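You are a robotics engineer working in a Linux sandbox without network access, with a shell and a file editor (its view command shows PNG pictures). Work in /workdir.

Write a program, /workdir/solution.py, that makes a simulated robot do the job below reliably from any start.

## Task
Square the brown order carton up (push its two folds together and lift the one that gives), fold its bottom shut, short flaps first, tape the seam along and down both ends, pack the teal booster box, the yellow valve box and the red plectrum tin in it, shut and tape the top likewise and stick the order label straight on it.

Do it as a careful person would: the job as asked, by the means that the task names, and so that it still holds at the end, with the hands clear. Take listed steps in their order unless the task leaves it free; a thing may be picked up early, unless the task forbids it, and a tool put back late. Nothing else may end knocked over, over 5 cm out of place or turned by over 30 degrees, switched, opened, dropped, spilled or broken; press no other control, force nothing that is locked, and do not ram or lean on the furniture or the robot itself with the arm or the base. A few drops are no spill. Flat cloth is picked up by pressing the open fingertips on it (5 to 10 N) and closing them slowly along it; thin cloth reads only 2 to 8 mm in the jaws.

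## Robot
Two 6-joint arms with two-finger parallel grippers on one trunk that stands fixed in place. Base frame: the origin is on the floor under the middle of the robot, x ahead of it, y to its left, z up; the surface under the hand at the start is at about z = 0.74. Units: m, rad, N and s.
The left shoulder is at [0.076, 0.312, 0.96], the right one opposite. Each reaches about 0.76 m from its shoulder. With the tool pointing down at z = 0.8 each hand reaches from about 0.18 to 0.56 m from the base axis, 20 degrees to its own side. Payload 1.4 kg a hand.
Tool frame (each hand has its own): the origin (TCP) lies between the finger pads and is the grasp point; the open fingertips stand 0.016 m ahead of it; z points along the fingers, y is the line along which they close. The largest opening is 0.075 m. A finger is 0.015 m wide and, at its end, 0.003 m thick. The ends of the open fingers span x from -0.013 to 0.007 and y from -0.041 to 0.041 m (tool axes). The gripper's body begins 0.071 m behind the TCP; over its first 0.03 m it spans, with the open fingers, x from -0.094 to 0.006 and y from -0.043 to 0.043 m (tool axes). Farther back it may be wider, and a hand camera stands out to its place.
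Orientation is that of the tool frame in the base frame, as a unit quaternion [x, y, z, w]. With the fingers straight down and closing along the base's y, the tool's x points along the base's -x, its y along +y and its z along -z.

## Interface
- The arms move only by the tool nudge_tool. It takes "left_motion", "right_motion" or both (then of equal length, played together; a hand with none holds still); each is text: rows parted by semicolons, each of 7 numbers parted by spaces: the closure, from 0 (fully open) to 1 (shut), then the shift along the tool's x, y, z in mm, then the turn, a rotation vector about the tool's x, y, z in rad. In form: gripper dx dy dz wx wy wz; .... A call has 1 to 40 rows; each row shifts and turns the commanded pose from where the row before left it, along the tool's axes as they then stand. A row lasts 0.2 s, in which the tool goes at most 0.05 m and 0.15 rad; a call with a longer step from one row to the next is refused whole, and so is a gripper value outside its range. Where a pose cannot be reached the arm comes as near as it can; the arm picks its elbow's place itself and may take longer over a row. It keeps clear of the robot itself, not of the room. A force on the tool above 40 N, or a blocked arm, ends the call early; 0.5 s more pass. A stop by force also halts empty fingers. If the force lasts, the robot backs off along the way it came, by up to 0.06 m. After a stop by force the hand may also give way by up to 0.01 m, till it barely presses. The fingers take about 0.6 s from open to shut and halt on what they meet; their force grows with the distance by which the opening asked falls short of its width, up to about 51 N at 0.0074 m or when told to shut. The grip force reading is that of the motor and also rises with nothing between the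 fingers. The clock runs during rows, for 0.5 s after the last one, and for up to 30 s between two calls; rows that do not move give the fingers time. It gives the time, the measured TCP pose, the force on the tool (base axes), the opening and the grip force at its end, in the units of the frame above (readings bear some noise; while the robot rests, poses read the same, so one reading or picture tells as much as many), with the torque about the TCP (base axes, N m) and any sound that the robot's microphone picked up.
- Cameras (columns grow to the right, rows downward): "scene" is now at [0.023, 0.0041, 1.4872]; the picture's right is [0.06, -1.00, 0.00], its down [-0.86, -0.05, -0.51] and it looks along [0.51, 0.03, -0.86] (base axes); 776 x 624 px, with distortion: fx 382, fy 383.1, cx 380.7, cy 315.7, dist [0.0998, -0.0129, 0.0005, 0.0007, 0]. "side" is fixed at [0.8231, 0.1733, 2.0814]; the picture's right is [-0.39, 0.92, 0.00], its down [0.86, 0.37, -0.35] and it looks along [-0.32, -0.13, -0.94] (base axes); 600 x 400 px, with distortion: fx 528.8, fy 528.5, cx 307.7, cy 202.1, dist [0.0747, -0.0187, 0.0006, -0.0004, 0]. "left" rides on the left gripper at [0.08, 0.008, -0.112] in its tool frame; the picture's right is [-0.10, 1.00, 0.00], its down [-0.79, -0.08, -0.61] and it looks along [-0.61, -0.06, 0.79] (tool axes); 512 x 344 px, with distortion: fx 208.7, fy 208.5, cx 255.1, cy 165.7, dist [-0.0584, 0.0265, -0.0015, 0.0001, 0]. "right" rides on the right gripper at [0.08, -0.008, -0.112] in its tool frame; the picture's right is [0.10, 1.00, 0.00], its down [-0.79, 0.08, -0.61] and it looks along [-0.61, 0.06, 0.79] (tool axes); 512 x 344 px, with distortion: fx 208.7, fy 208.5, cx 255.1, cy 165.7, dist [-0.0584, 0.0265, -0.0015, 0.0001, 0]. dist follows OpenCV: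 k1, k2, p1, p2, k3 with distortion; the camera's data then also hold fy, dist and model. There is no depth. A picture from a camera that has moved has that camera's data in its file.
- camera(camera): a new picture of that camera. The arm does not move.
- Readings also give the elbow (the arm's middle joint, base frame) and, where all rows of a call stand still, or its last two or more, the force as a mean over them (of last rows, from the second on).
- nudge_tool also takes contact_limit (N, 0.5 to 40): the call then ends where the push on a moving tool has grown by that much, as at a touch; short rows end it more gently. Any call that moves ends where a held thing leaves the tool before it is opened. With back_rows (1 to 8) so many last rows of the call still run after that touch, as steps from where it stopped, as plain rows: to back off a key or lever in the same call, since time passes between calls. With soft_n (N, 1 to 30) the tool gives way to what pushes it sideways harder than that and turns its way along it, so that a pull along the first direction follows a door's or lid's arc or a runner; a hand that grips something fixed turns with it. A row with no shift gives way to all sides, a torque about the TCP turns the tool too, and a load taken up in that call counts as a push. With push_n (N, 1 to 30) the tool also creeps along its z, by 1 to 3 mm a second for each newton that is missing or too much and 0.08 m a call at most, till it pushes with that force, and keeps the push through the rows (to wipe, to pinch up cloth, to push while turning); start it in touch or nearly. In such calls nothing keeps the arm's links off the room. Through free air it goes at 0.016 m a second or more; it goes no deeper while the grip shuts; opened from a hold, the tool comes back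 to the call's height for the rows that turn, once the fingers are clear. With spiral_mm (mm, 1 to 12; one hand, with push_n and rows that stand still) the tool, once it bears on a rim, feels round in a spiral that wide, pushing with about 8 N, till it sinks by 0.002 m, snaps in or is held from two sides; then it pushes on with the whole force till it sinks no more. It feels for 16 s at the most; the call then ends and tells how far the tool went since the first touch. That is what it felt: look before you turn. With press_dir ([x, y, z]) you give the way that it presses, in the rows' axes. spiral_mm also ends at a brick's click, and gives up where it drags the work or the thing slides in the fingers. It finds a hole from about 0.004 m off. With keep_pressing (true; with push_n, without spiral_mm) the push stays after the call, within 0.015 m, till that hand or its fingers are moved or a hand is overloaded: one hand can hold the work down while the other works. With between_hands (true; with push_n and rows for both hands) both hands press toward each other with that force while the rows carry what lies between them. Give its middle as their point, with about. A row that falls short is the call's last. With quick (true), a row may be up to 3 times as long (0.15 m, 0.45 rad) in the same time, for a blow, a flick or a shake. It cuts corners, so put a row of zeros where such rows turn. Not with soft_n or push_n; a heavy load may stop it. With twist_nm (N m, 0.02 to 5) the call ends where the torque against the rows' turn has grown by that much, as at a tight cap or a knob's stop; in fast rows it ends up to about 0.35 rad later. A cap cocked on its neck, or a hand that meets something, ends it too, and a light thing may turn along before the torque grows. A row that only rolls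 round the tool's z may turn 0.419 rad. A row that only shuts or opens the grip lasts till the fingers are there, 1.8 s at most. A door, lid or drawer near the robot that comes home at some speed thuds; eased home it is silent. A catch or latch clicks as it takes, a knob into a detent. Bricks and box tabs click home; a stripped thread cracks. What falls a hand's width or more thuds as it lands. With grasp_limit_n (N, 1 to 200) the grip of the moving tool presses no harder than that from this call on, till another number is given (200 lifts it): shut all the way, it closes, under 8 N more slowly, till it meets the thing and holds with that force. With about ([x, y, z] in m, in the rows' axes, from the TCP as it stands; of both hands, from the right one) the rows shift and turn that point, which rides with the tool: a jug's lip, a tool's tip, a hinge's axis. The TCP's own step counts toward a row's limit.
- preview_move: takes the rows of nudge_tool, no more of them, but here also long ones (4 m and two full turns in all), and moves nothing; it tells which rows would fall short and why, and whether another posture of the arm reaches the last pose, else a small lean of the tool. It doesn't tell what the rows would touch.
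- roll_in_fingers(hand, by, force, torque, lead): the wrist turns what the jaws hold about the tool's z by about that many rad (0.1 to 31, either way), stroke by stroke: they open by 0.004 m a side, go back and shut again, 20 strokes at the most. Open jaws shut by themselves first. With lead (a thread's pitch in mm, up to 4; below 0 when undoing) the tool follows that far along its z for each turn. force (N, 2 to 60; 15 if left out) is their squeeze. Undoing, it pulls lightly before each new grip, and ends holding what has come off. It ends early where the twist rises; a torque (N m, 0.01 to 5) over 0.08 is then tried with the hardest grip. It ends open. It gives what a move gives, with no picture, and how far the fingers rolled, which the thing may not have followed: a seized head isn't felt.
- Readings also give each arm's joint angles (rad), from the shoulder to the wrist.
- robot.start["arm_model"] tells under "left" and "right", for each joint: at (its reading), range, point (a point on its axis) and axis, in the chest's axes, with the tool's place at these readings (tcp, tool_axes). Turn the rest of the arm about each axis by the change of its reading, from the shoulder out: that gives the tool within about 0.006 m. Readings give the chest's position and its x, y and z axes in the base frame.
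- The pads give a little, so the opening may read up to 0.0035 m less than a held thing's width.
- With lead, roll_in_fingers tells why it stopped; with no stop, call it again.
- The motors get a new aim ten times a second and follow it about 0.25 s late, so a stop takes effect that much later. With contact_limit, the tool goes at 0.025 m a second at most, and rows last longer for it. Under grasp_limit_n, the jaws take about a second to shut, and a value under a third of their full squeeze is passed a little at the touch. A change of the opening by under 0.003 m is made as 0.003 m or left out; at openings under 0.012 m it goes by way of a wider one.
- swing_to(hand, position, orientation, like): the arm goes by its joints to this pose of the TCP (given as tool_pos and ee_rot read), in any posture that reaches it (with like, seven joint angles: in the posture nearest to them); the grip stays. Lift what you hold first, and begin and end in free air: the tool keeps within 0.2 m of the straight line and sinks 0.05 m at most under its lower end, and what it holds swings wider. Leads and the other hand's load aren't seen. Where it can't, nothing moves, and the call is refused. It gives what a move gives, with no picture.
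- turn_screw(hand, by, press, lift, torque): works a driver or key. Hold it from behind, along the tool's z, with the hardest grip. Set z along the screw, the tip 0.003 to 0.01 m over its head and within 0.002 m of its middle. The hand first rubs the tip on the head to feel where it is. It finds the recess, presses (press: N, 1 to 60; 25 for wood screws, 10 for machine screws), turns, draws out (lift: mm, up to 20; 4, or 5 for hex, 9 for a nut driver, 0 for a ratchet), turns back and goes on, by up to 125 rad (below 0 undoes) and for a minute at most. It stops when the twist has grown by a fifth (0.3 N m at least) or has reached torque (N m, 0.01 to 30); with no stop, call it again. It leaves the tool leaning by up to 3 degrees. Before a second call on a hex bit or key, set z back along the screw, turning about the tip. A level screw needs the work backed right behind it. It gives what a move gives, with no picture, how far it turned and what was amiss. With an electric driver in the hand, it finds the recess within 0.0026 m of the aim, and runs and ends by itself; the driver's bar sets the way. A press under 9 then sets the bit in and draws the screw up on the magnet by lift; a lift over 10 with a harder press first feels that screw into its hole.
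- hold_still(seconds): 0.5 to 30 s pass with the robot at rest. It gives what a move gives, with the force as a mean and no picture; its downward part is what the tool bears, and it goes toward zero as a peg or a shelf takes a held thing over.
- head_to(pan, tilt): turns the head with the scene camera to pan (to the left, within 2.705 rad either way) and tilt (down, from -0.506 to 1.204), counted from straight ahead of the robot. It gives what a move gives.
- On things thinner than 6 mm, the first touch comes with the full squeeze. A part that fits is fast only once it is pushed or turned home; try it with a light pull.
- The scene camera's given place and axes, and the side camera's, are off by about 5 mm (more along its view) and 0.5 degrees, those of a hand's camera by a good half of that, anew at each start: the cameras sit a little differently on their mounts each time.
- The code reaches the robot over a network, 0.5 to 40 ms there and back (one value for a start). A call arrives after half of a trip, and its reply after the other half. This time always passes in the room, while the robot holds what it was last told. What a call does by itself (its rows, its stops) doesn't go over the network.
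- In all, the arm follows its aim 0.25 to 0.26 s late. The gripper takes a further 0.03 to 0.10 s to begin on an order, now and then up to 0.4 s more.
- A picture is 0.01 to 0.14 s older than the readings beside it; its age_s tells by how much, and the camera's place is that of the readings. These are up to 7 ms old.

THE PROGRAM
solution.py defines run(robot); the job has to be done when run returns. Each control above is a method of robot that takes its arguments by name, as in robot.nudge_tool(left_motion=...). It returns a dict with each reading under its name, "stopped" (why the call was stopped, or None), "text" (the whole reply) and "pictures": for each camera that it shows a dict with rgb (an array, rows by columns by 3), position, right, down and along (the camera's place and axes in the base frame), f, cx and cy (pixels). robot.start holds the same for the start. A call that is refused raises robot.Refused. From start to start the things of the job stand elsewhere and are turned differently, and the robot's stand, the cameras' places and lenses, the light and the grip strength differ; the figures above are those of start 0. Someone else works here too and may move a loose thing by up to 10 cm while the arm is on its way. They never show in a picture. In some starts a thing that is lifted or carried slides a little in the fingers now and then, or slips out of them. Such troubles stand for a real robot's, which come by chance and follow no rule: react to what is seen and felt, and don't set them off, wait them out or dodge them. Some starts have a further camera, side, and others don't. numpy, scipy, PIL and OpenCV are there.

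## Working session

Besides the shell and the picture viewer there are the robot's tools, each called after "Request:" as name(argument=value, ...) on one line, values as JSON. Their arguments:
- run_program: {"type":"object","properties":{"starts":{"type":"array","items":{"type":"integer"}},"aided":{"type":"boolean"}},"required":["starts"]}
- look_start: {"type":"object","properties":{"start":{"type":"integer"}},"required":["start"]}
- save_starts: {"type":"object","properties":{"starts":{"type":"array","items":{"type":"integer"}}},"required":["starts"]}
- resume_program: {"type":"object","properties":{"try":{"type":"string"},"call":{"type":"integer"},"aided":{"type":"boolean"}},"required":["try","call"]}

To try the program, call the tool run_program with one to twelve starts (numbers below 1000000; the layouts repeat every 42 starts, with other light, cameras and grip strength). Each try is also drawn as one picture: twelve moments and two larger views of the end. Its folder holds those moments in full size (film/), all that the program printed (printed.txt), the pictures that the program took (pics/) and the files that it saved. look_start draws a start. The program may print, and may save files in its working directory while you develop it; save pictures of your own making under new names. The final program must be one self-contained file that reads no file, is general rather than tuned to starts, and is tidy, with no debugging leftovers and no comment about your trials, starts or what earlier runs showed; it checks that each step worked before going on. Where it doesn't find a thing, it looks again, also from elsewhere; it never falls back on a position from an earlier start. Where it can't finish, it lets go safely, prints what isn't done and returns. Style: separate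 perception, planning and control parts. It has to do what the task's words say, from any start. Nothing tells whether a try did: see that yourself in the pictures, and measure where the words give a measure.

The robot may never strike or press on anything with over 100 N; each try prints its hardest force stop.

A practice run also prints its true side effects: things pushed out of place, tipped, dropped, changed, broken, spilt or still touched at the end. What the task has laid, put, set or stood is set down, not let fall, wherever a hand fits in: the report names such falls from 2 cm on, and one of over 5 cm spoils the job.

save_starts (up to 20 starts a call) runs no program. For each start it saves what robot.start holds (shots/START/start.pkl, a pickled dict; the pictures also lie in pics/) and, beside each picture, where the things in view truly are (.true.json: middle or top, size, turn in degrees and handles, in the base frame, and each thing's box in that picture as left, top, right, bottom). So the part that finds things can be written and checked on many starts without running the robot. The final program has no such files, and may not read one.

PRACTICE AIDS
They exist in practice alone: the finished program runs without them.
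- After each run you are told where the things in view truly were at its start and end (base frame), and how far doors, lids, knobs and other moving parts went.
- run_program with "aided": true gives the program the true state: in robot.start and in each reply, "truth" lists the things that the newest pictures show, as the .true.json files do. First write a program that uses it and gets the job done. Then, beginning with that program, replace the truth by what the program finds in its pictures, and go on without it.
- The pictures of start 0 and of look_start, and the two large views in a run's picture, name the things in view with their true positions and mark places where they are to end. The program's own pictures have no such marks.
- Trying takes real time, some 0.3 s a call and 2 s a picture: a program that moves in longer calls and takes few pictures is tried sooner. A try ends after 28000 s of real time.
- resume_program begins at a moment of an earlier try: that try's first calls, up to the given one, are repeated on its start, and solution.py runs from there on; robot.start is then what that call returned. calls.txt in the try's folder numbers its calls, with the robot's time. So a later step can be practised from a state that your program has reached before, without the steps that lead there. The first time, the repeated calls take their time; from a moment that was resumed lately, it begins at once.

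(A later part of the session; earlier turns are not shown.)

View /workdir/tmp/a.png

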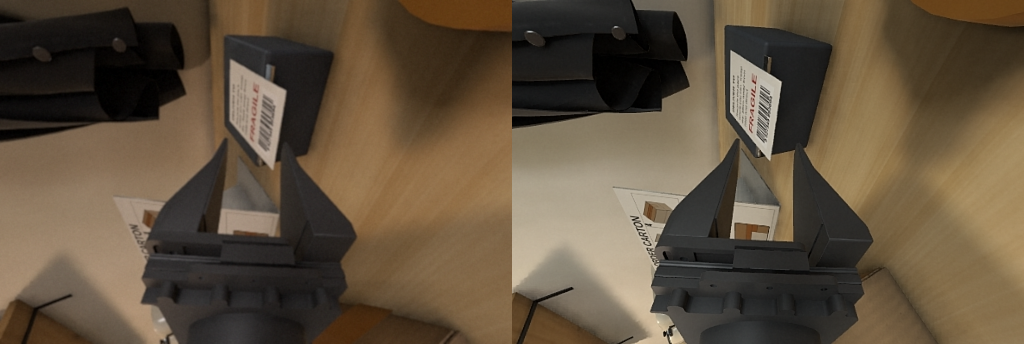

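```bash
cd /workdir; for s in 4 11; do sed -n '/^14:/,/RETRY/p' runs/085_start$s/detail.txt | sed 's/bb=.*lw=87//' | cut -c1-175| head -22; done; sed -n '/^12:/,/RETRY/p' runs/085_start17/detail.txt | tail -22 | cut -c1-110
```

```text
14:sticking the label on 1222.9 real 2397
   plan [ 0.428 -0.09 ] -30.0114 -1 -12 1.0497
   > label_at_hand 1237.8 [ 681 -318  816] 35 err [0 0 1] 0 0.756
   pinch 1242.6 [0.392, -0.158, 0.792] 150.0 90 bb=90 bt=90 fb=90 ft=90 lb=90 lt=90 lw=88 miss [-2 -1  3] [ 8  0 12] F [ 1  0 -2] [ 2  0 -2]
   width 0.0
   > label_is_gone 1248.3 True -0.977
      teal booster box [-27.  34.  27.] 1 3 [0.743, 0.791]
      yellow valve box [-52. -44.  27.] 3 0 [0.747, 0.787]
      red plectrum tin [ 55. -35.  18.] 2 0 [0.747, 0.769]
      order label [ 15. -27. 185.] 87 43 [0.886, 0.964]
      teal booster box [-27.  34.  27.] 1 3 [0.743, 0.791]
      yellow valve box [-52. -44.  27.] 3 0 [0.747, 0.787]
      red plectrum tin [ 55. -35.  18.] 2 0 [0.747, 0.769]
      order label [ 15. -27. 185.] 87 42 [0.886, 0.964]
  ! reach right -0.032 [1.137 0.764 1.29  1.568 2.544 0.551] t 1271.7
  PV 1271.7 right hand would fall short: row 1 (row 1: the arm would meet the other arm; short by 0.019 m and 0.017 rad; no clear posture reac
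  PV 1272.8 right hand would fall short: row 1 (row 1: the arm would meet the other arm; short by 0.025 m and 0.052 rad; another posture of th
  ! swing_to right 1278.1 (np.float64(0.4147146345044292), np.float64(95.06173401868342))
   lost aim right (np.float64(0.36641995742102934), np.float64(111.19941938848905))
   lost aim left (np.float64(0.04799483944497916), np.float64(9.736573695461))
   lost aim right (np.float64(0.04006553175846178), np.float64(8.238813411446836))
   > carton 1289.1 [ 371 -303] -86 90 6 66 42 err [ 6 -2] 0.6 90  rt=92 sup 0.73
14:sticking the label on 1109.9 real 2392
   > carton 1109.9 [420 -19] -30 93 93 90 90 err [2 1] 0.5 90  sup 0.76
   plan [0.42 0.  ] -20.0 -1 0 0.0
  ! reach right -0.006 [ 0.408  0.993  0.583  1.542  1.218 -0.029] t 1126.3
   > carton 1139.3 [422  -7] -26 93 93 90 90 err [3 0] 0.1 90  sup 0.78
  PV 1139.3 right hand would fall short: row 27 (row 27: the arm would meet the other arm; short by 0.008 m and 0.07 rad; another posture of t
  ! swing_to right 1148.2 (np.float64(0.1950913164720916), np.float64(100.1601664670827))
   RETRY 1148.2 the hands cannot get to the carton
   -0.093 0.012 1000.1 [-90   2  13] 3 F [-0.7 -1.6 -6.7] L [ -3   0 -20] rip
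   -0.035 0.012 1002.6 [-40   2  12] 8 F [-0.2 -1.4 -7.1] L [ -3   0 -20] rip
   0.005 0.012 1013.8 [ 3  2 11] 24 F [-0.1 -0.6 -5.8] L [ -2   1 -20] rip, rip
   0.035 0.012 1016.6 [33  5  9] 38 F [-0.6 -1.2 -6.1] L [ -2   1 -20] rip
   0.060 0.012 1019.0 [55  2  9] 48 F [ 1.   0.4 -4.6] L [ -2   1 -20] rip
   > held_gun 1019.0 [-1 -1  1] err [-8  1  1] 0.864
   0.075 0.012 1020.6 [68  1 10] 49 F [ 1.2  0.4 -4.7] L [ -2   1 -20] rip
   0.090 0.012 1021.8 [87 -2 11] 49 F [ 0.3 -0.1 -4.7] L [ -2   1 -20] rip
   0.100 0.012 1022.9 [97 -1 11] 50 F [ 0.7  0.2 -2.8] L [ -2   1 -20] rip
   0.105 0.012 1023.9 [103  -1  11] 50 F [ 0.7  0.3 -2.9] L [ -2   1 -20]
   0.110 0.012 1024.9 [107   0  10] 50 F [ 0.8  0.4 -3.1] L [ -2   1 -20]
   0.115 0.012 1025.8 [112   0  11] 50 F [ 0.8  0.6 -3.1] L [ -2   1 -20]
   0.120 0.012 1026.8 [128   5  -7] 48 F [-1.  -1.1 -1.4] L [ -2   1 -20]
   0.126 -0.012 1028.8 [121  -1 -18] 54 F [-2.4  1.1  2.2] L [ -2   1 -20]
   0.126 -0.030 1030.2 [121  -1 -32] 54 F [-4.1  0.5  0.9] L [ -2   1 -20] rip
   0.126 -0.044 1031.3 [121  -2 -43] 55 F [-4.1  0.7  0.7] L [ -2   1 -20] rip
   0.126 -0.043 1033.1 [121  -4 -39] 45 F [-3.3  0.2 -0.1] L [ -2   1 -20]
   0.126 -0.043 1034.8 [120  -4 -37] 38 F [-2.9  0.6  0.1] L [ -2   1 -20] snap
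   > gun 1071.5 [ 349 -443  769] 40 err [-1  2  0] 0 0.995
   > carton 1071.5 [420   8] -28 93 93 90 90 err [2 0] 0.3 90  sup 0.82
   > seam_is_taped 1071.5 False [0.51 0.54] [0.06 0.07]
   RETRY 1071.5 the tape does not cover the seam
```

```bash
cd /workdir; wc -l dev/*.py; cat dev/core.py
```

```text
    52 dev/aid.py
    16 dev/at.py
   472 dev/core.py
   291 dev/core_v1.py
    88 dev/dry.py
    32 dev/e1.py
    21 dev/e10.py
    14 dev/e11.py
    30 dev/e12.py
    42 dev/e13.py
    18 dev/e14.py
    29 dev/e15.py
    21 dev/e16.py
    34 dev/e17.py
    17 dev/e18.py
    22 dev/e19.py
    36 dev/e2.py
    30 dev/e20.py
    29 dev/e21.py
    19 dev/e22.py
    23 dev/e23.py
    16 dev/e24.py
    21 dev/e25.py
    10 dev/e26.py
    52 dev/e27.py
    25 dev/e28.py
    25 dev/e29.py
    14 dev/e3.py
    32 dev/e30.py
    29 dev/e31.py
    26 dev/e32.py
    17 dev/e33.py
    18 dev/e34.py
    30 dev/e35.py
    42 dev/e36.py
    10 dev/e37.py
    15 dev/e38.py
    22 dev/e39.py
    14 dev/e4.py
    11 dev/e5.py
    22 dev/e6.py
     3 dev/e7.py
    14 dev/e8.py
    18 dev/e9.py
     5 dev/ed.py
   169 dev/eyes.py
    84 dev/eyes_true.py
    16 dev/fric.py
   155 dev/hooks.py
    27 dev/kin.py
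    10 dev/lg.py
    10 dev/lg2.py
    14 dev/lg3.py
    89 dev/lib0.py
   173 dev/lib1.py
    15 dev/lint.py
    22 dev/mk.py
    21 dev/mk2.py
    17 dev/mk3.py
    17 dev/mont.py
   425 dev/moves.py
   125 dev/plan.py
     8 dev/q.py
    46 dev/s1.py
    18 dev/s2.py
    15 dev/s3.py
    10 dev/s4.py
    50 dev/smoke.py
   580 dev/steps.py
    12 dev/stiff.py
    12 dev/stiff2.py
    26 dev/things.py
   489 dev/vision.py
    45 dev/vt.py
    24 dev/x1.py
    28 dev/x2.py
    29 dev/x3.py
    15 dev/x4.py
    24 dev/x5.py
  4647 total
import collections
import contextlib
import functools
import itertools
import re

import cv2
import numpy as np
from scipy.spatial.distance import cdist
from scipy.spatial.transform import Rotation


class Failed(Exception):
    """A step did not work."""


def check(condition, trouble):
    if not condition:
        raise Failed(trouble)


# ======================================================================================
# Geometry
# ======================================================================================
X, Y, Z = np.eye(3)
ZERO = np.zeros(3)
HANDS = ('left', 'right')
TABLE = 0.74


def sin(deg):
    return np.sin(np.radians(deg))


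def cos(deg):
    return np.cos(np.radians(deg))


def unit(v):
    return np.asarray(v, float) / np.linalg.norm(v)


def heading(deg):
    return np.array([cos(deg), sin(deg), 0.0])


def bearing(v):
    return float(np.degrees(np.arctan2(v[1], v[0])))


def wrap(deg, period=360):
    return (deg + period / 2) % period - period / 2


def turn(axis, deg):
    return Rotation.from_rotvec(unit(axis) * np.radians(deg)).as_matrix()


def rotvec(R):
    return Rotation.from_matrix(R).as_rotvec()


def axes(z, x=None, y=None):
    """The rotation with this z axis whose x (or y) axis lies nearest to the given one."""
    z = unit(z)
    x = np.cross(y, z) if x is None else np.asarray(x, float)
    x = unit(x - z * (x @ z))
    return np.column_stack([x, np.cross(z, x), z])


def pose(p, R=np.eye(3)):
    T = np.eye(4)
    T[:3, :3], T[:3, 3] = R, p
    return T


def flat_pose(x, y, deg, z=TABLE):
    return pose([x, y, z], turn(Z, deg))


def yaw_of(T):
    return bearing(T[:3, 0])


def inv(T):
    return pose(-T[:3, :3].T @ T[:3, 3], T[:3, :3].T)


def at(T, p):
    return np.asarray(p, float) @ T[:3, :3].T + T[:3, 3]


def shifted(T, d):
    return pose(T[:3, 3] + d, T[:3, :3])


def blend(A, B, f):
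    spin = Rotation.from_rotvec(f * rotvec(A[:3, :3].T @ B[:3, :3])).as_matrix()
    return pose(A[:3, 3] + f * (B[:3, 3] - A[:3, 3]), A[:3, :3] @ spin)


def apart(A, B):
    """Distance and angle (degrees) between two poses."""
    return np.linalg.norm(A[:3, 3] - B[:3, 3]), np.degrees(np.linalg.norm(rotvec(A[:3, :3].T @ B[:3, :3])))


def near(A, B, distance, angle):
    return bool(np.all(np.array(apart(A, B)) < (distance, angle)))


def corners(low, high):
    return np.array([[x, y, z] for x in (low[0], high[0]) for y in (low[1], high[1]) for z in (low[2], high[2])])


def outside(beyond):
    """The distance from a box, given how far a point lies beyond each of its faces. Below zero inside it."""
    return np.linalg.norm(np.maximum(beyond, 0), axis=-1) + np.minimum(beyond.max(axis=-1), 0)


def gap_to_line(point, start, end):
    part = np.clip((point - start) @ (end - start) / ((end - start) @ (end - start)), 0, 1)
    return np.linalg.norm(point - start - part * (end - start))


def steps_between(A, B, step, spin):
    distance, angle = apart(A, B)
    return max(1, int(np.ceil(max(distance / step, np.radians(angle) / spin))))


# ======================================================================================
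# The robot's arms
# ======================================================================================
LOW = np.array([-2.583, -1.536, 0.40, -1.536, 0.035, -2.059])
HIGH = np.array([3.019, 2.059, 3.054, 1.536, 3.107, 2.059])
UPPER_ARM, FOREARM, ELBOW_CRANK = 0.264, 0.25224, 0.24018
STIFFNESS = np.array([80.0, 80.0, 80.0, 10.0, 10.0, 10.0])         # N m / rad
JOINT_LAG = np.array([0.0055, 0.015, 0.0145, 0.015, 0.0145, 0.012])  # rad lost to friction
JOINT_SAG = np.array([0.0, 0.002, 0.003, 0.0, 0.0, 0.0])
JOINT_DOUBT = np.array([0.6, 1.2, 1.2, 0.15, 0.15, 0.12])           # N m of friction
ARM_RADIUS = 0.06
POST_ANGLE = 1.69                                                  # of the first joint, beyond which an arm nears the head's post
JAWS = 0.075
PINCHED = 0.001                                                    # the jaws read more than this on card
NO_LOAD = (0.0, ZERO)
NAIL = np.array([-0.003, 0.0, 0.016])                              # middle of the fingertips, tool frame
HAND_BALLS = np.array([[x, y, -0.085, 0.026] for x in (-0.07, -0.02) for y in (-0.022, 0.022)]       # middle, radius
                      + [[-0.028, 0, -0.04, 0.026], [-0.008, 0, -0.005, 0.012], [-0.044, 0, -0.125, 0.033],
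                         [-0.044, 0, -0.166, 0.04], [0.08, 0, -0.112, 0.02], [0.035, 0, -0.125, 0.012]])


def side(hand):
    return 1 if hand == 'right' else -1


def other_hand(hand):
    return HANDS[hand == 'left']


def shoulder(hand):
    return np.array([0.06, -0.3 * side(hand), 0.9601])


def solve(hand, T):
    """Joint angles for a tool pose, and by how much they stay within the limits."""
    s, x, z = side(hand), T[:3, 0], T[:3, 2]
    rel = T[:3, 3] - 0.1663 * z - 0.044 * x - shoulder(hand)
    azimuth = np.arctan2(rel[1], rel[0])
    out, across = heading(np.degrees(azimuth)), heading(np.degrees(azimuth) + 90)
    yaw, pitch = np.arcsin(np.clip(z @ across, -1, 1)), np.arctan2(-z[2], z @ out)
    x0 = np.cross(across, out * np.cos(pitch) - Z * np.sin(pitch))
    roll = np.arctan2(x @ np.cross(z, x0), x @ x0)
    r, up = np.hypot(rel[0], rel[1]) - 0.02 - 0.074 * np.cos(pitch), rel[2] + 0.074 * np.sin(pitch)
    a, b, span = UPPER_ARM, FOREARM, np.hypot(r, up)
    d = np.clip(span, 0.02, a + b - 1e-6)
    q2 = np.arctan2(r, up) - np.arccos(np.clip((a * a + d * d - b * b) / (2 * a * d), -1, 1))
    q3 = np.pi - np.arccos(np.clip((a * a + b * b - d * d) / (2 * a * b), -1, 1)) + ELBOW_CRANK
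    q = np.array([s * azimuth, q2, q3, pitch - q2 - q3 + np.pi / 2, np.pi / 2 - s * yaw, s * roll])
    return q, min((q - LOW).min(), (HIGH - q).min(), (a + b - span - 0.005) * 8)


def chain(hand, q):
    """The tool pose, a point on each joint's axis, and those axes."""
    s = side(hand)
    out, across = heading(np.degrees(s * q[0])), heading(np.degrees(s * q[0]) + 90)

    def pitched(angle):
        return out * np.cos(angle) - Z * np.sin(angle)

    base = shoulder(hand)
    second = base + 0.02 * out
    elbow = second + UPPER_ARM * pitched(q[1] - np.pi / 2)
    fourth = elbow + FOREARM * pitched(q[1] + q[2] - np.pi / 2 - ELBOW_CRANK)
    d = pitched(q[1] + q[2] + q[3] - np.pi / 2)
    wrist, yaw = fourth + 0.074 * d, -s * (q[4] - np.pi / 2)
    z, x0 = d * np.cos(yaw) + across * np.sin(yaw), np.cross(across, d)
    x = x0 * np.cos(s * q[5]) + np.cross(z, x0) * np.sin(s * q[5])
    tool = pose(wrist + 0.1663 * z + 0.044 * x, np.column_stack([x, np.cross(z, x), z]))
    return tool, np.array([base, second, elbow, fourth, wrist, wrist]), np.array([s * Z, across, across, across, s * x0, s * z])


def forward(hand, q):
    return chain(hand, q)[0]


def jacobian(hand, q, point=ZERO):
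    """Of a point given in the tool frame."""
    tool, points, joint_axes = chain(hand, q)
    return np.vstack([np.cross(joint_axes, at(tool, point) - points).T, joint_axes.T])


def nearest_posture(hand, T):
    """The joint angles for a pose. Beyond their limits the tool tilts, so that the fingertips still get to their place."""
    q, margin = solve(hand, T)
    low, high = LOW + 0.04, HIGH - 0.04
    for _ in range(3 * (margin < 0.04)):
        q = np.clip(q, low, high)
        J = jacobian(hand, q, NAIL)[:3] * ((q > low) & (q < high))
        q = q + J.T @ np.linalg.solve(J @ J.T + 1e-4 * np.eye(3), at(T, NAIL) - at(forward(hand, q), NAIL))
    return np.clip(q, low, high)


def balls_of(T):
    """The middles of the balls that make up a hand."""
    return at(T, HAND_BALLS[:, :3])


def pointing(towards, pitch):
    """The tool pointing this way over the table and so many degrees downward, with its camera underneath."""
    return axes(cos(pitch) * towards - sin(pitch) * Z, x=-sin(pitch) * towards - cos(pitch) * Z)


def reach(hand, places, R, point=NAIL):
    """The least margin to the joint limits with a point of the tool at these places."""
    return min(solve(hand, pose(p - R @ point, R))[1] for p in np.atleast_2d(places))


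def eased(hand, places, R, point=NAIL, margin=0.08, axis=None):
    """The orientation, turned as little as the arm needs to reach all these places: forward or back, or about an axis."""
    if axis is None:
        axis = np.cross(np.mean(np.atleast_2d(places), axis=0) - shoulder(hand), Z)
    options = [turn(axis, deg) @ R for deg in sorted(range(-46, 47, 2), key=abs)]
    for option in options:
        if reach(hand, places, option, point) >= margin:
            return option
    return max(options, key=lambda option: reach(hand, places, option, point))


class Misreading:
    """How an arm's readings are off: by an angle in each joint, and by a shift. In the arm's usual posture the two
    nearly cancel at the TCP. The numbers are the six angles in degrees, and what is left there."""
    USUAL = np.array([0.0, 0.45, 1.8, 0.9, 1.57, 0.0])
    DOUBT = (0.7, 0.5, 0.7, 2.5, 1.8, 2.5, 0.005, 0.004, 0.004)

    def __init__(self, hand, numbers=np.zeros(9)):
        self.hand, self.angles = hand, np.radians(numbers[:6])
        self.shift = numbers[6:9] - jacobian(hand, self.USUAL)[:3] @ self.angles

    def _bent(self, T, angles):
        q = solve(self.hand, T)[0]
        return forward(self.hand, q + angles) @ inv(forward(self.hand, q)) @ T

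    def true(self, reading):
        return shifted(self._bent(reading, self.angles), self.shift)

    def reading(self, T):
        return self._bent(shifted(T, -self.shift), -self.angles)


class Goal:
    """A tool pose, with the force that the tool is to put on its work at a point of the tool."""

    def __init__(self, T, force=ZERO, point=NAIL, torque=ZERO):
        self.T = T
        self.wrench = np.concatenate([force, np.cross(T[:3, :3] @ point, force) + torque])

    @classmethod
    def of(cls, goal):
        return goal if isinstance(goal, cls) else cls(goal)

    def towards(self, other, f):
        wrench = self.wrench + f * (other.wrench - self.wrench)
        return Goal(blend(self.T, other.T, f), wrench[:3], ZERO, wrench[3:])

    def shifted(self, d):
        return Goal(shifted(self.T, d), self.wrench[:3], ZERO, self.wrench[3:])


def touch(place, R, force=ZERO, point=NAIL):
    """The goal that brings a point of the tool to a place."""
    return Goal(pose(place - R @ point, R), force, point)


class Arms:
    """Drives both arms. The joints are springs with friction, so the command leads each goal by the deflection that its
    force, the load in the hand and the friction will cause. Goals are true poses; aims are as the robot reads them."""

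    def __init__(self, robot):
        self.robot, self.state = robot, robot.start
        self.misreading = {h: Misreading(h) for h in HANDS}
        self.aim, self.goal, self.slack, self.trim = {}, {}, {}, {}
        self.opening = {h: JAWS for h in HANDS}
        self.load = dict.fromkeys(HANDS, NO_LOAD)
        self.sounds = []
        for hand in HANDS:
            self._take_over(hand)

    def _take_over(self, hand):
        self.aim[hand], self.goal[hand] = self.reading(hand), Goal(self.pose(hand))
        self.slack[hand], self.trim[hand] = np.zeros(6), np.zeros(6)

    def correct(self, hand, misreading):
        self.misreading[hand] = misreading
        self.goal[hand] = Goal(self.pose(hand))

    def reading(self, hand):
        return pose(self.state[hand + '_tool_pos'], Rotation.from_quat(self.state[hand + '_ee_rot']).as_matrix())

    def joints(self, hand):
        return solve(hand, self.reading(hand))[0]

    def pose(self, hand):
        return self.misreading[hand].true(self.reading(hand))

    def _posture(self, hand, goal):
        return nearest_posture(hand, self.misreading[hand].reading(goal.T))

    def tip(self, hand, point=NAIL):
        return at(self.pose(hand), point)

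    def width(self, hand):
        return self.state[hand + '_width']

    def _lead(self, hand, q, wrench):
        """The command that holds the joints at these angles."""
        weight, centre = self.load[hand]
        torque = jacobian(hand, q).T @ wrench + jacobian(hand, q, centre)[2] * weight
        q = q + torque / STIFFNESS + JOINT_LAG * self.slack[hand] - JOINT_SAG + self.trim[hand]
        return forward(hand, np.clip(q, LOW + 0.02, HIGH - 0.02))

    def _command(self, hand, goal):
        q, before = self._posture(hand, goal), self._posture(hand, self.goal[hand])
        self.goal[hand] = goal
        self.slack[hand] = np.clip(self.slack[hand] + (q - before) / 0.004, -1, 1)
        return self._lead(hand, q, goal.wrench)

    def _rows(self, ways):
        def row(hand, D):
            return ' '.join('%.5f' % v for v in (1 - self.opening[hand] / JAWS, *D[:3, 3] * 1000, *rotvec(D[:3, :3])))

        return {h + '_motion': ';'.join(row(h, inv(A) @ B) for A, B in zip(way, way[1:41])) for h, way in ways.items()}

    def _halt_where_short(self, ways):
        """The robot would silently change a command that it cannot follow, so a hand stops just before such a row."""
        halted = set()
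        for _ in ways:
            found = re.findall(r'(left|right) hand would fall short: row (\d+)', self.robot.preview_move(**self._rows(ways))['text'])
            short = [(int(row), hand) for hand, row in found if hand in ways and hand not in halted]
            if not short:
                break
            row, hand = min(short)
            ways[hand][row:] = [ways[hand][row - 1]] * len(ways[hand][row:])
            halted.add(hand)
        return bool(halted)

    def _play(self, paths, **options):
        """Sends goals, one a row. False if some were out of reach."""
        ways, halted = {h: [self.aim[h]] for h in paths}, False
        for goals in zip(*paths.values()):
            aims = {h: self._command(h, g) for h, g in zip(paths, goals)}
            n = max(steps_between(way[-1], aims[h], 0.048, 0.145) for h, way in ways.items())
            for h, way in ways.items():
                way += [blend(way[-1], aims[h], (i + 1) / n) for i in range(n)]
        while any(len(way) > 1 for way in ways.values()):
            halted |= self._halt_where_short(ways)
            self.state = self.robot.nudge_tool(**self._rows(ways), **options)
            self.sounds += re.findall(r'rip|snap|thud', ''.join(re.findall(r'heard:.*', self.state['text'])))
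            if self.state['stopped']:
                for h in HANDS:
                    self._take_over(h)
                raise Failed(self.state['stopped'])
            ways = {h: way[min(40, len(way) - 1):] for h, way in ways.items()}
            self.aim.update({h: way[0] for h, way in ways.items()})
        return not halted

    def move(self, step=0.03, spin=0.12, rest=0, **ways):
        """Straight lines through each hand's goals; both hands reach their n-th goal together."""
        given = {h: ways.pop(h) for h in HANDS if h in ways}
        given = {h: [Goal.of(g) for g in (w if isinstance(w, list) else [w])] for h, w in given.items()}
        paths = {h: [self.goal[h]] for h in given}
        for k in range(max(map(len, given.values()))):
            legs = {h: (paths[h][-1], w[min(k, len(w) - 1)]) for h, w in given.items()}
            n = max(max(steps_between(a.T, b.T, step, spin), int(np.ceil(np.linalg.norm((a.wrench - b.wrench)[:3]) / 3)))
                    for a, b in legs.values())
            for h, (a, b) in legs.items():
                paths[h] += [a.towards(b, (i + 1) / n) for i in range(n)]
        return self._play({h: p[1:] + p[-1:] * rest for h, p in paths.items()}, **ways)

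    def both(self, stages, **options):
        return self.move(**{h: [stage[h] for stage in stages] for h in HANDS}, **options)

    def swing(self, step=0.045, **goals):
        """Through free air, joint by joint."""
        ends = {h: (nearest_posture(h, self.goal[h].T), nearest_posture(h, Goal.of(g).T)) for h, g in goals.items()}
        n = 1 + int(max(np.abs(b - a).max() for a, b in ends.values()) / 0.09)
        ways = {h: [forward(h, a + (b - a) * i / n) for i in range(1, n)] + [goals[h]] for h, (a, b) in ends.items()}
        if self.move(step=step, spin=0.14, rest=1, **ways):
            return True
        for hand, goal in goals.items():
            if not near(self.pose(hand), Goal.of(goal).T, 0.025, 10):
                self._swing_by_robot(hand, Goal.of(goal).T)
        return all(near(self.pose(h), Goal.of(g).T, 0.025, 10) for h, g in goals.items())

    def _swing_by_robot(self, hand, T):
        """Lets the robot find the way where it would not follow the rows."""
        end = self.misreading[hand].reading(T)
        try:
            self.state = self.robot.swing_to(hand=hand, position=list(end[:3, 3]),
                                             orientation=list(Rotation.from_matrix(end[:3, :3]).as_quat()))
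        except self.robot.Refused:
            return
        self._take_over(hand)
        if not self.state['stopped']:
            self.find_aim(hand)
            self.move(rest=1, **{hand: T})

    def find_aim(self, hand):
        """In free air the command can be told from where the joints stand."""
        self.aim[hand] = self._lead(hand, self.joints(hand), np.zeros(6))

    def shift(self, step=0.03, **offsets):
        """Moves on from the last goals, without their forces."""
        return self.move(step=step, **{h: shifted(self.goal[h].T, d) for h, d in offsets.items()})

    def jaws(self, rest=1, grasp_limit_n=None, **openings):
        self.opening.update(openings)
        options = {'grasp_limit_n': grasp_limit_n} if grasp_limit_n else {}
        return self._play({h: [self.goal[h]] * rest for h in openings}, **options)

    def wait(self, seconds):
        self.state = self.robot.hold_still(seconds=seconds)

    def insist(self, hand, gain=0.8, most=(0.06, 0.06, 0.06, 0.2, 0.2, 0.1)):
        """Adds what the joints still lack to the commands that follow."""
        lack = self._posture(hand, self.goal[hand]) - self.joints(hand)
        self.trim[hand] = np.clip(self.trim[hand] + gain * lack, -np.array(most), most)

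    def strive(self, within=0.004, rounds=3, step=0.012, **goals):
        """Goes to the goals against something that yields, pushing harder for as long as a tip falls short."""
        self.move(step=step, rest=1, **goals)
        for _ in range(rounds):
            short = max(np.linalg.norm(self.miss(h)) for h in goals)
            for hand in goals:
                self.insist(hand)
            if short < within:
                return True
            self.move(rest=1, **goals)
        return False

    def relax(self):
        self.trim = {h: np.zeros(6) for h in HANDS}

    def miss(self, hand, point=NAIL):
        """Where the point is, from where it should be."""
        return self.tip(hand, point) - at(self.goal[hand].T, point)

    def force(self, hand, point=NAIL):
        """What the hand puts on its work at that point, judged by how far the joints lag."""
        q = self.joints(hand)
        weight, centre = self.load[hand]
        lag = solve(hand, self.aim[hand])[0] - q - 0.7 * JOINT_LAG * self.slack[hand] + JOINT_SAG
        torque = STIFFNESS * lag - jacobian(hand, q, centre)[2] * weight
        return np.linalg.lstsq(jacobian(hand, q, point)[:3].T / JOINT_DOUBT[:, None], torque / JOINT_DOUBT, rcond=None)[0]
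```

```bash
cd /workdir; cat dev/things.py dev/plan.py
```

```text
# ======================================================================================
# The things of the job
# ======================================================================================
# The carton's frame lies on the table, x along the long walls. Its origin is under the middle of the
# carton, or of the lower long wall while the carton is still flat or lies as a tube.
LENGTH, WIDTH, HEIGHT, FLAP, BOARD = 0.22, 0.15, 0.10, 0.075, 0.0035
END, FLANK = LENGTH / 2 + BOARD, WIDTH / 2 + BOARD         # from the middle to the outer faces
BOTTOM_UP, UPRIGHT = 0.1775, 0.105                         # height of the upper long flaps' hinges
FLOOR = 0.008                                              # height of the upright carton's floor

# The gun's frame is in the middle of its handle, x towards its head, z up while it lies on the table.
GUN_LEVEL, GUN_WEIGHT = TABLE + 0.029, 4.0
GUN_BALANCE, GUN_BUTT = np.array([0.11, 0.01, 0.0]), np.array([-0.06, 0.0, 0.0])
ROLL, ROLL_RADIUS = np.array([0.1295, 0.026, 0.0]), 0.0535
ROLLER, ROLLER_RADIUS = np.array([0.2355, -0.0335, 0.0]), 0.012
TAILS = {BOTTOM_UP: 0.055, UPRIGHT: 0.04}                  # of tape down each end wall: the two tapes must not meet

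# Items and label have their frames in their middles, x along their length (away from the robot, for the label).
ITEMS = {'red plectrum tin': np.array([0.085, 0.052, 0.022]),
         'teal booster box': np.array([0.105, 0.055, 0.042]),
         'yellow valve box': np.array([0.100, 0.040, 0.040])}
TRAY_LEVEL = TABLE + 0.004
LABEL, LABEL_LEVEL = np.array([0.114, 0.076, 0.0]), TABLE + 0.075
CLEAR = TABLE + BOTTOM_UP + FLAP + 0.02                    # nothing of the job stands this high


# ======================================================================================
# Planning: where the work is done
# ======================================================================================
GUN_OUTLINE = np.array([[x, y, 0] for x in np.arange(-0.06, 0.09, 0.02) for y in (-0.012, 0.012)]
                       + [ROLL + ROLL_RADIUS * heading(deg) for deg in range(0, 360, 20)]
                       + [[x, -0.046, 0] for x in np.arange(0.12, 0.25, 0.02)] + [[0.23, 0.0, 0], [0.2, 0.01, 0]])
FEEDER_OUTLINE = np.array([[x, y, 0] for x in np.linspace(-0.057, 0.085, 8) for y in np.linspace(-0.06, 0.06, 7)])
SWEEP = np.hypot(END, FLANK)


class Room:
    """The free part of the table: how far ahead it begins, points round what stands on it, and where it ends on either side."""
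    FURNITURE = TABLE + 0.17                                         # what stands beside the table may be this high

    def __init__(self, edge, clutter, left, right):
        self.edge, self.clutter, self.left, self.right = edge, clutter, left, right

    def plus(self, points):
        return Room(self.edge, np.vstack([self.clutter, points[:, :2]]), self.left, self.right)

    def gap_to_hand(self, balls):
        """From the furniture to a hand whose balls have their middles at these places."""
        left = outside((self.edge + 0.14, self.left, -self.FURNITURE) - balls * (1, 1, -1))
        right = outside((0, -self.right, -self.FURNITURE) - balls * (1, -1, -1))
        return (np.minimum(left, right) - HAND_BALLS[:, 3]).min(axis=-1)

    def gap(self, frame, low=(0, 0), high=(0, 0)):
        """From a rectangle in this frame to the nearest thing; below zero where they overlap."""
        local = (self.clutter - frame[:2, 3]) @ frame[:2, :2]
        return outside(np.maximum(np.subtract(low, local), local - high)).min()

    def gap_to(self, points):
        return np.linalg.norm(self.clutter[:, None] - points[:, :2], axis=2).min()


def lack(*margins, wanted=0.025):
    """The cost of margins that are smaller than wanted."""
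    return sum(np.maximum(0.0, 1 - margin / wanted) ** 2 for margin in margins)


def plan_work_spot(room):
    """Where the standing carton can be turned round, and taped by the right hand from its far end to its near one.
    At the end of that way the gun's handle has to pass the left arm, and the right arm the head's post."""
    def cost(C):
        (x, y), lane = C[:2, 3], Lane(C, BOTTOM_UP)
        first, turning, last = (lane.gun(*stage).T for stage in ((-0.15, 0.04, 3), (lane.WALL, 0, 52), (lane.WALL, -lane.tail, 54)))
        shoulder_to_elbow = chain('left', nearest_posture('left', lane.beside_the_tape(0).T))[1][1:3]
        handle_gap = gap_to_line(at(turning @ inv(TAPING), GUN_BUTT), *shoulder_to_elbow) - ARM_RADIUS
        return (lack(room.gap(C) - SWEEP, room.gap(C, (END, -0.03), (END + 0.06, 0.03)), x - END + 0.02 - room.edge)
                + 2 * lack(solve('right', first)[1], wanted=0.25) + 2 * lack(handle_gap, wanted=0.055)
                + 2 * lack(POST_ANGLE - solve('right', last)[0][0], wanted=0.09)
                + ((x - 0.42) / 0.08) ** 2 + ((y + 0.02) / 0.15) ** 2 + ((yaw_of(C) + 30) / 20) ** 2)

    return min((flat_pose(x, y, deg) for x in np.arange(0.405, 0.486, 0.005) for y in np.arange(-0.12, 0.071, 0.01)
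                for deg in range(-36, -21, 2)), key=cost)


def plan_blank_spot(room, blank):
    """Where the flat carton has room for a hand at either fold, and both are within easy reach."""
    def cost(C):
        x, y = C[:2, 3]
        on_the_way = room.gap(blend(blank, C, 0.5), (-LENGTH / 2, -0.125), (LENGTH / 2 + WIDTH, 0.125))
        return (lack(room.gap(C, (-0.125, -0.125), (0.27, 0.125)), room.gap(C, (0.26, -0.05), (0.31, 0.05)),
                     x - 0.07 - room.edge, wanted=0.02) + lack(on_the_way, wanted=0.01)
                + ((x - 0.43) / 0.06) ** 2 + ((y - 0.06) / 0.2) ** 2 + ((yaw_of(C) + 90) / 15) ** 2)

    options = [flat_pose(x, y, deg) for x in np.arange(0.37, 0.491, 0.01) for y in np.arange(-0.12, 0.141, 0.01)
               for deg in range(-110, -69, 5)]
    best = min(options, key=cost)
    return blank if cost(blank) < cost(best) + 0.5 else best


def gun_grip(along, tilt, way):
    """The tool's pose in the gun's frame, holding its handle."""
    return pose([along, 0, 0], axes([sin(tilt), 0, -cos(tilt)], y=way * Y))


TAPING = gun_grip(0.035, 15, -1)
CARRYING = [gun_grip(0.03, tilt, way) for way in (1, -1) for tilt in (10, 0, -10, 20, 30)]


def grip_cost(room, grip, G):
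    margin = min(solve('right', shifted(G @ grip, up * Z))[1] for up in (0, 0.08))
    return 2 * lack(margin, wanted=0.2) + 4 * lack(room.gap_to_hand(balls_of(G @ grip)))


def plan_carrying(room, *places):
    """The grip in which the gun can be taken and laid at all these places."""
    return min(CARRYING, key=lambda grip: sum(grip_cost(room, grip, G) for G in places))


def plan_parking(room, home, spot):
    """Where the gun lies crosswise, so that the right hand can take it either way round, clear of the carton."""
    def cost(G):
        outline = at(G, GUN_OUTLINE)
        from_carton = np.linalg.norm(outline[:, :2] - spot[:2, 3], axis=1).min() - SWEEP - 0.03
        return (lack(room.gap_to(outline), from_carton, at(G, ROLL)[0] - ROLL_RADIUS - room.edge) + grip_cost(room, TAPING, G)
                + min(grip_cost(room, grip, G) for grip in CARRYING[:3]) + (np.linalg.norm(at(G, ROLL) - at(home, ROLL)) / 0.15) ** 2)

    return min((pose(at(home, ROLL) + (dx, dy, 0) - turn(Z, deg) @ ROLL, turn(Z, deg)) for deg in range(35, 86, 5)
                for dx in np.arange(-0.16, 0.061, 0.02) for dy in np.arange(-0.04, 0.081, 0.01)), key=cost)


def plan_shift(room, C, spot):
    """How far the tube is to be slid to the right, so that it can lean over to the left and is then near the work spot."""
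    for shift in np.arange(0, 0.1, 0.01):
        moved = C @ pose(shift * X)
        if room.gap(moved, (-0.165, -0.125), (-0.11, 0.125)) > 0 and moved[1, 3] < spot[1, 3] + 0.09:
            break
    return shift


def plan_crosswise(room, spot):
    """Where the right hand can stand the carton up, with a short flap towards either hand."""
    def cost(C):
        tool = standing_up(C, shifted(C, 0.01 * X), 1, 0)
        margin = min(solve('right', shifted(tool, up * Z))[1] for up in (0, 0.055))
        front = at(C, corners((-END, -FLANK, 0), (END, FLANK, 0)))[:, 0].min()
        return (lack(room.gap(C, (-END, -FLANK), (END, FLANK)), front + 0.015 - room.edge, wanted=0.03) + 2 * lack(margin, wanted=0.2)
                + (np.linalg.norm(C[:2, 3] - spot[:2, 3] + (0.02, 0)) / 0.08) ** 2 + ((yaw_of(C) + 90) / 25) ** 2)

    return min((flat_pose(x, y, deg) for x in np.arange(0.37, 0.471, 0.01) for y in np.arange(-0.1, 0.081, 0.01)
                for deg in (-105, -100, -95, -90)), key=cost)
```

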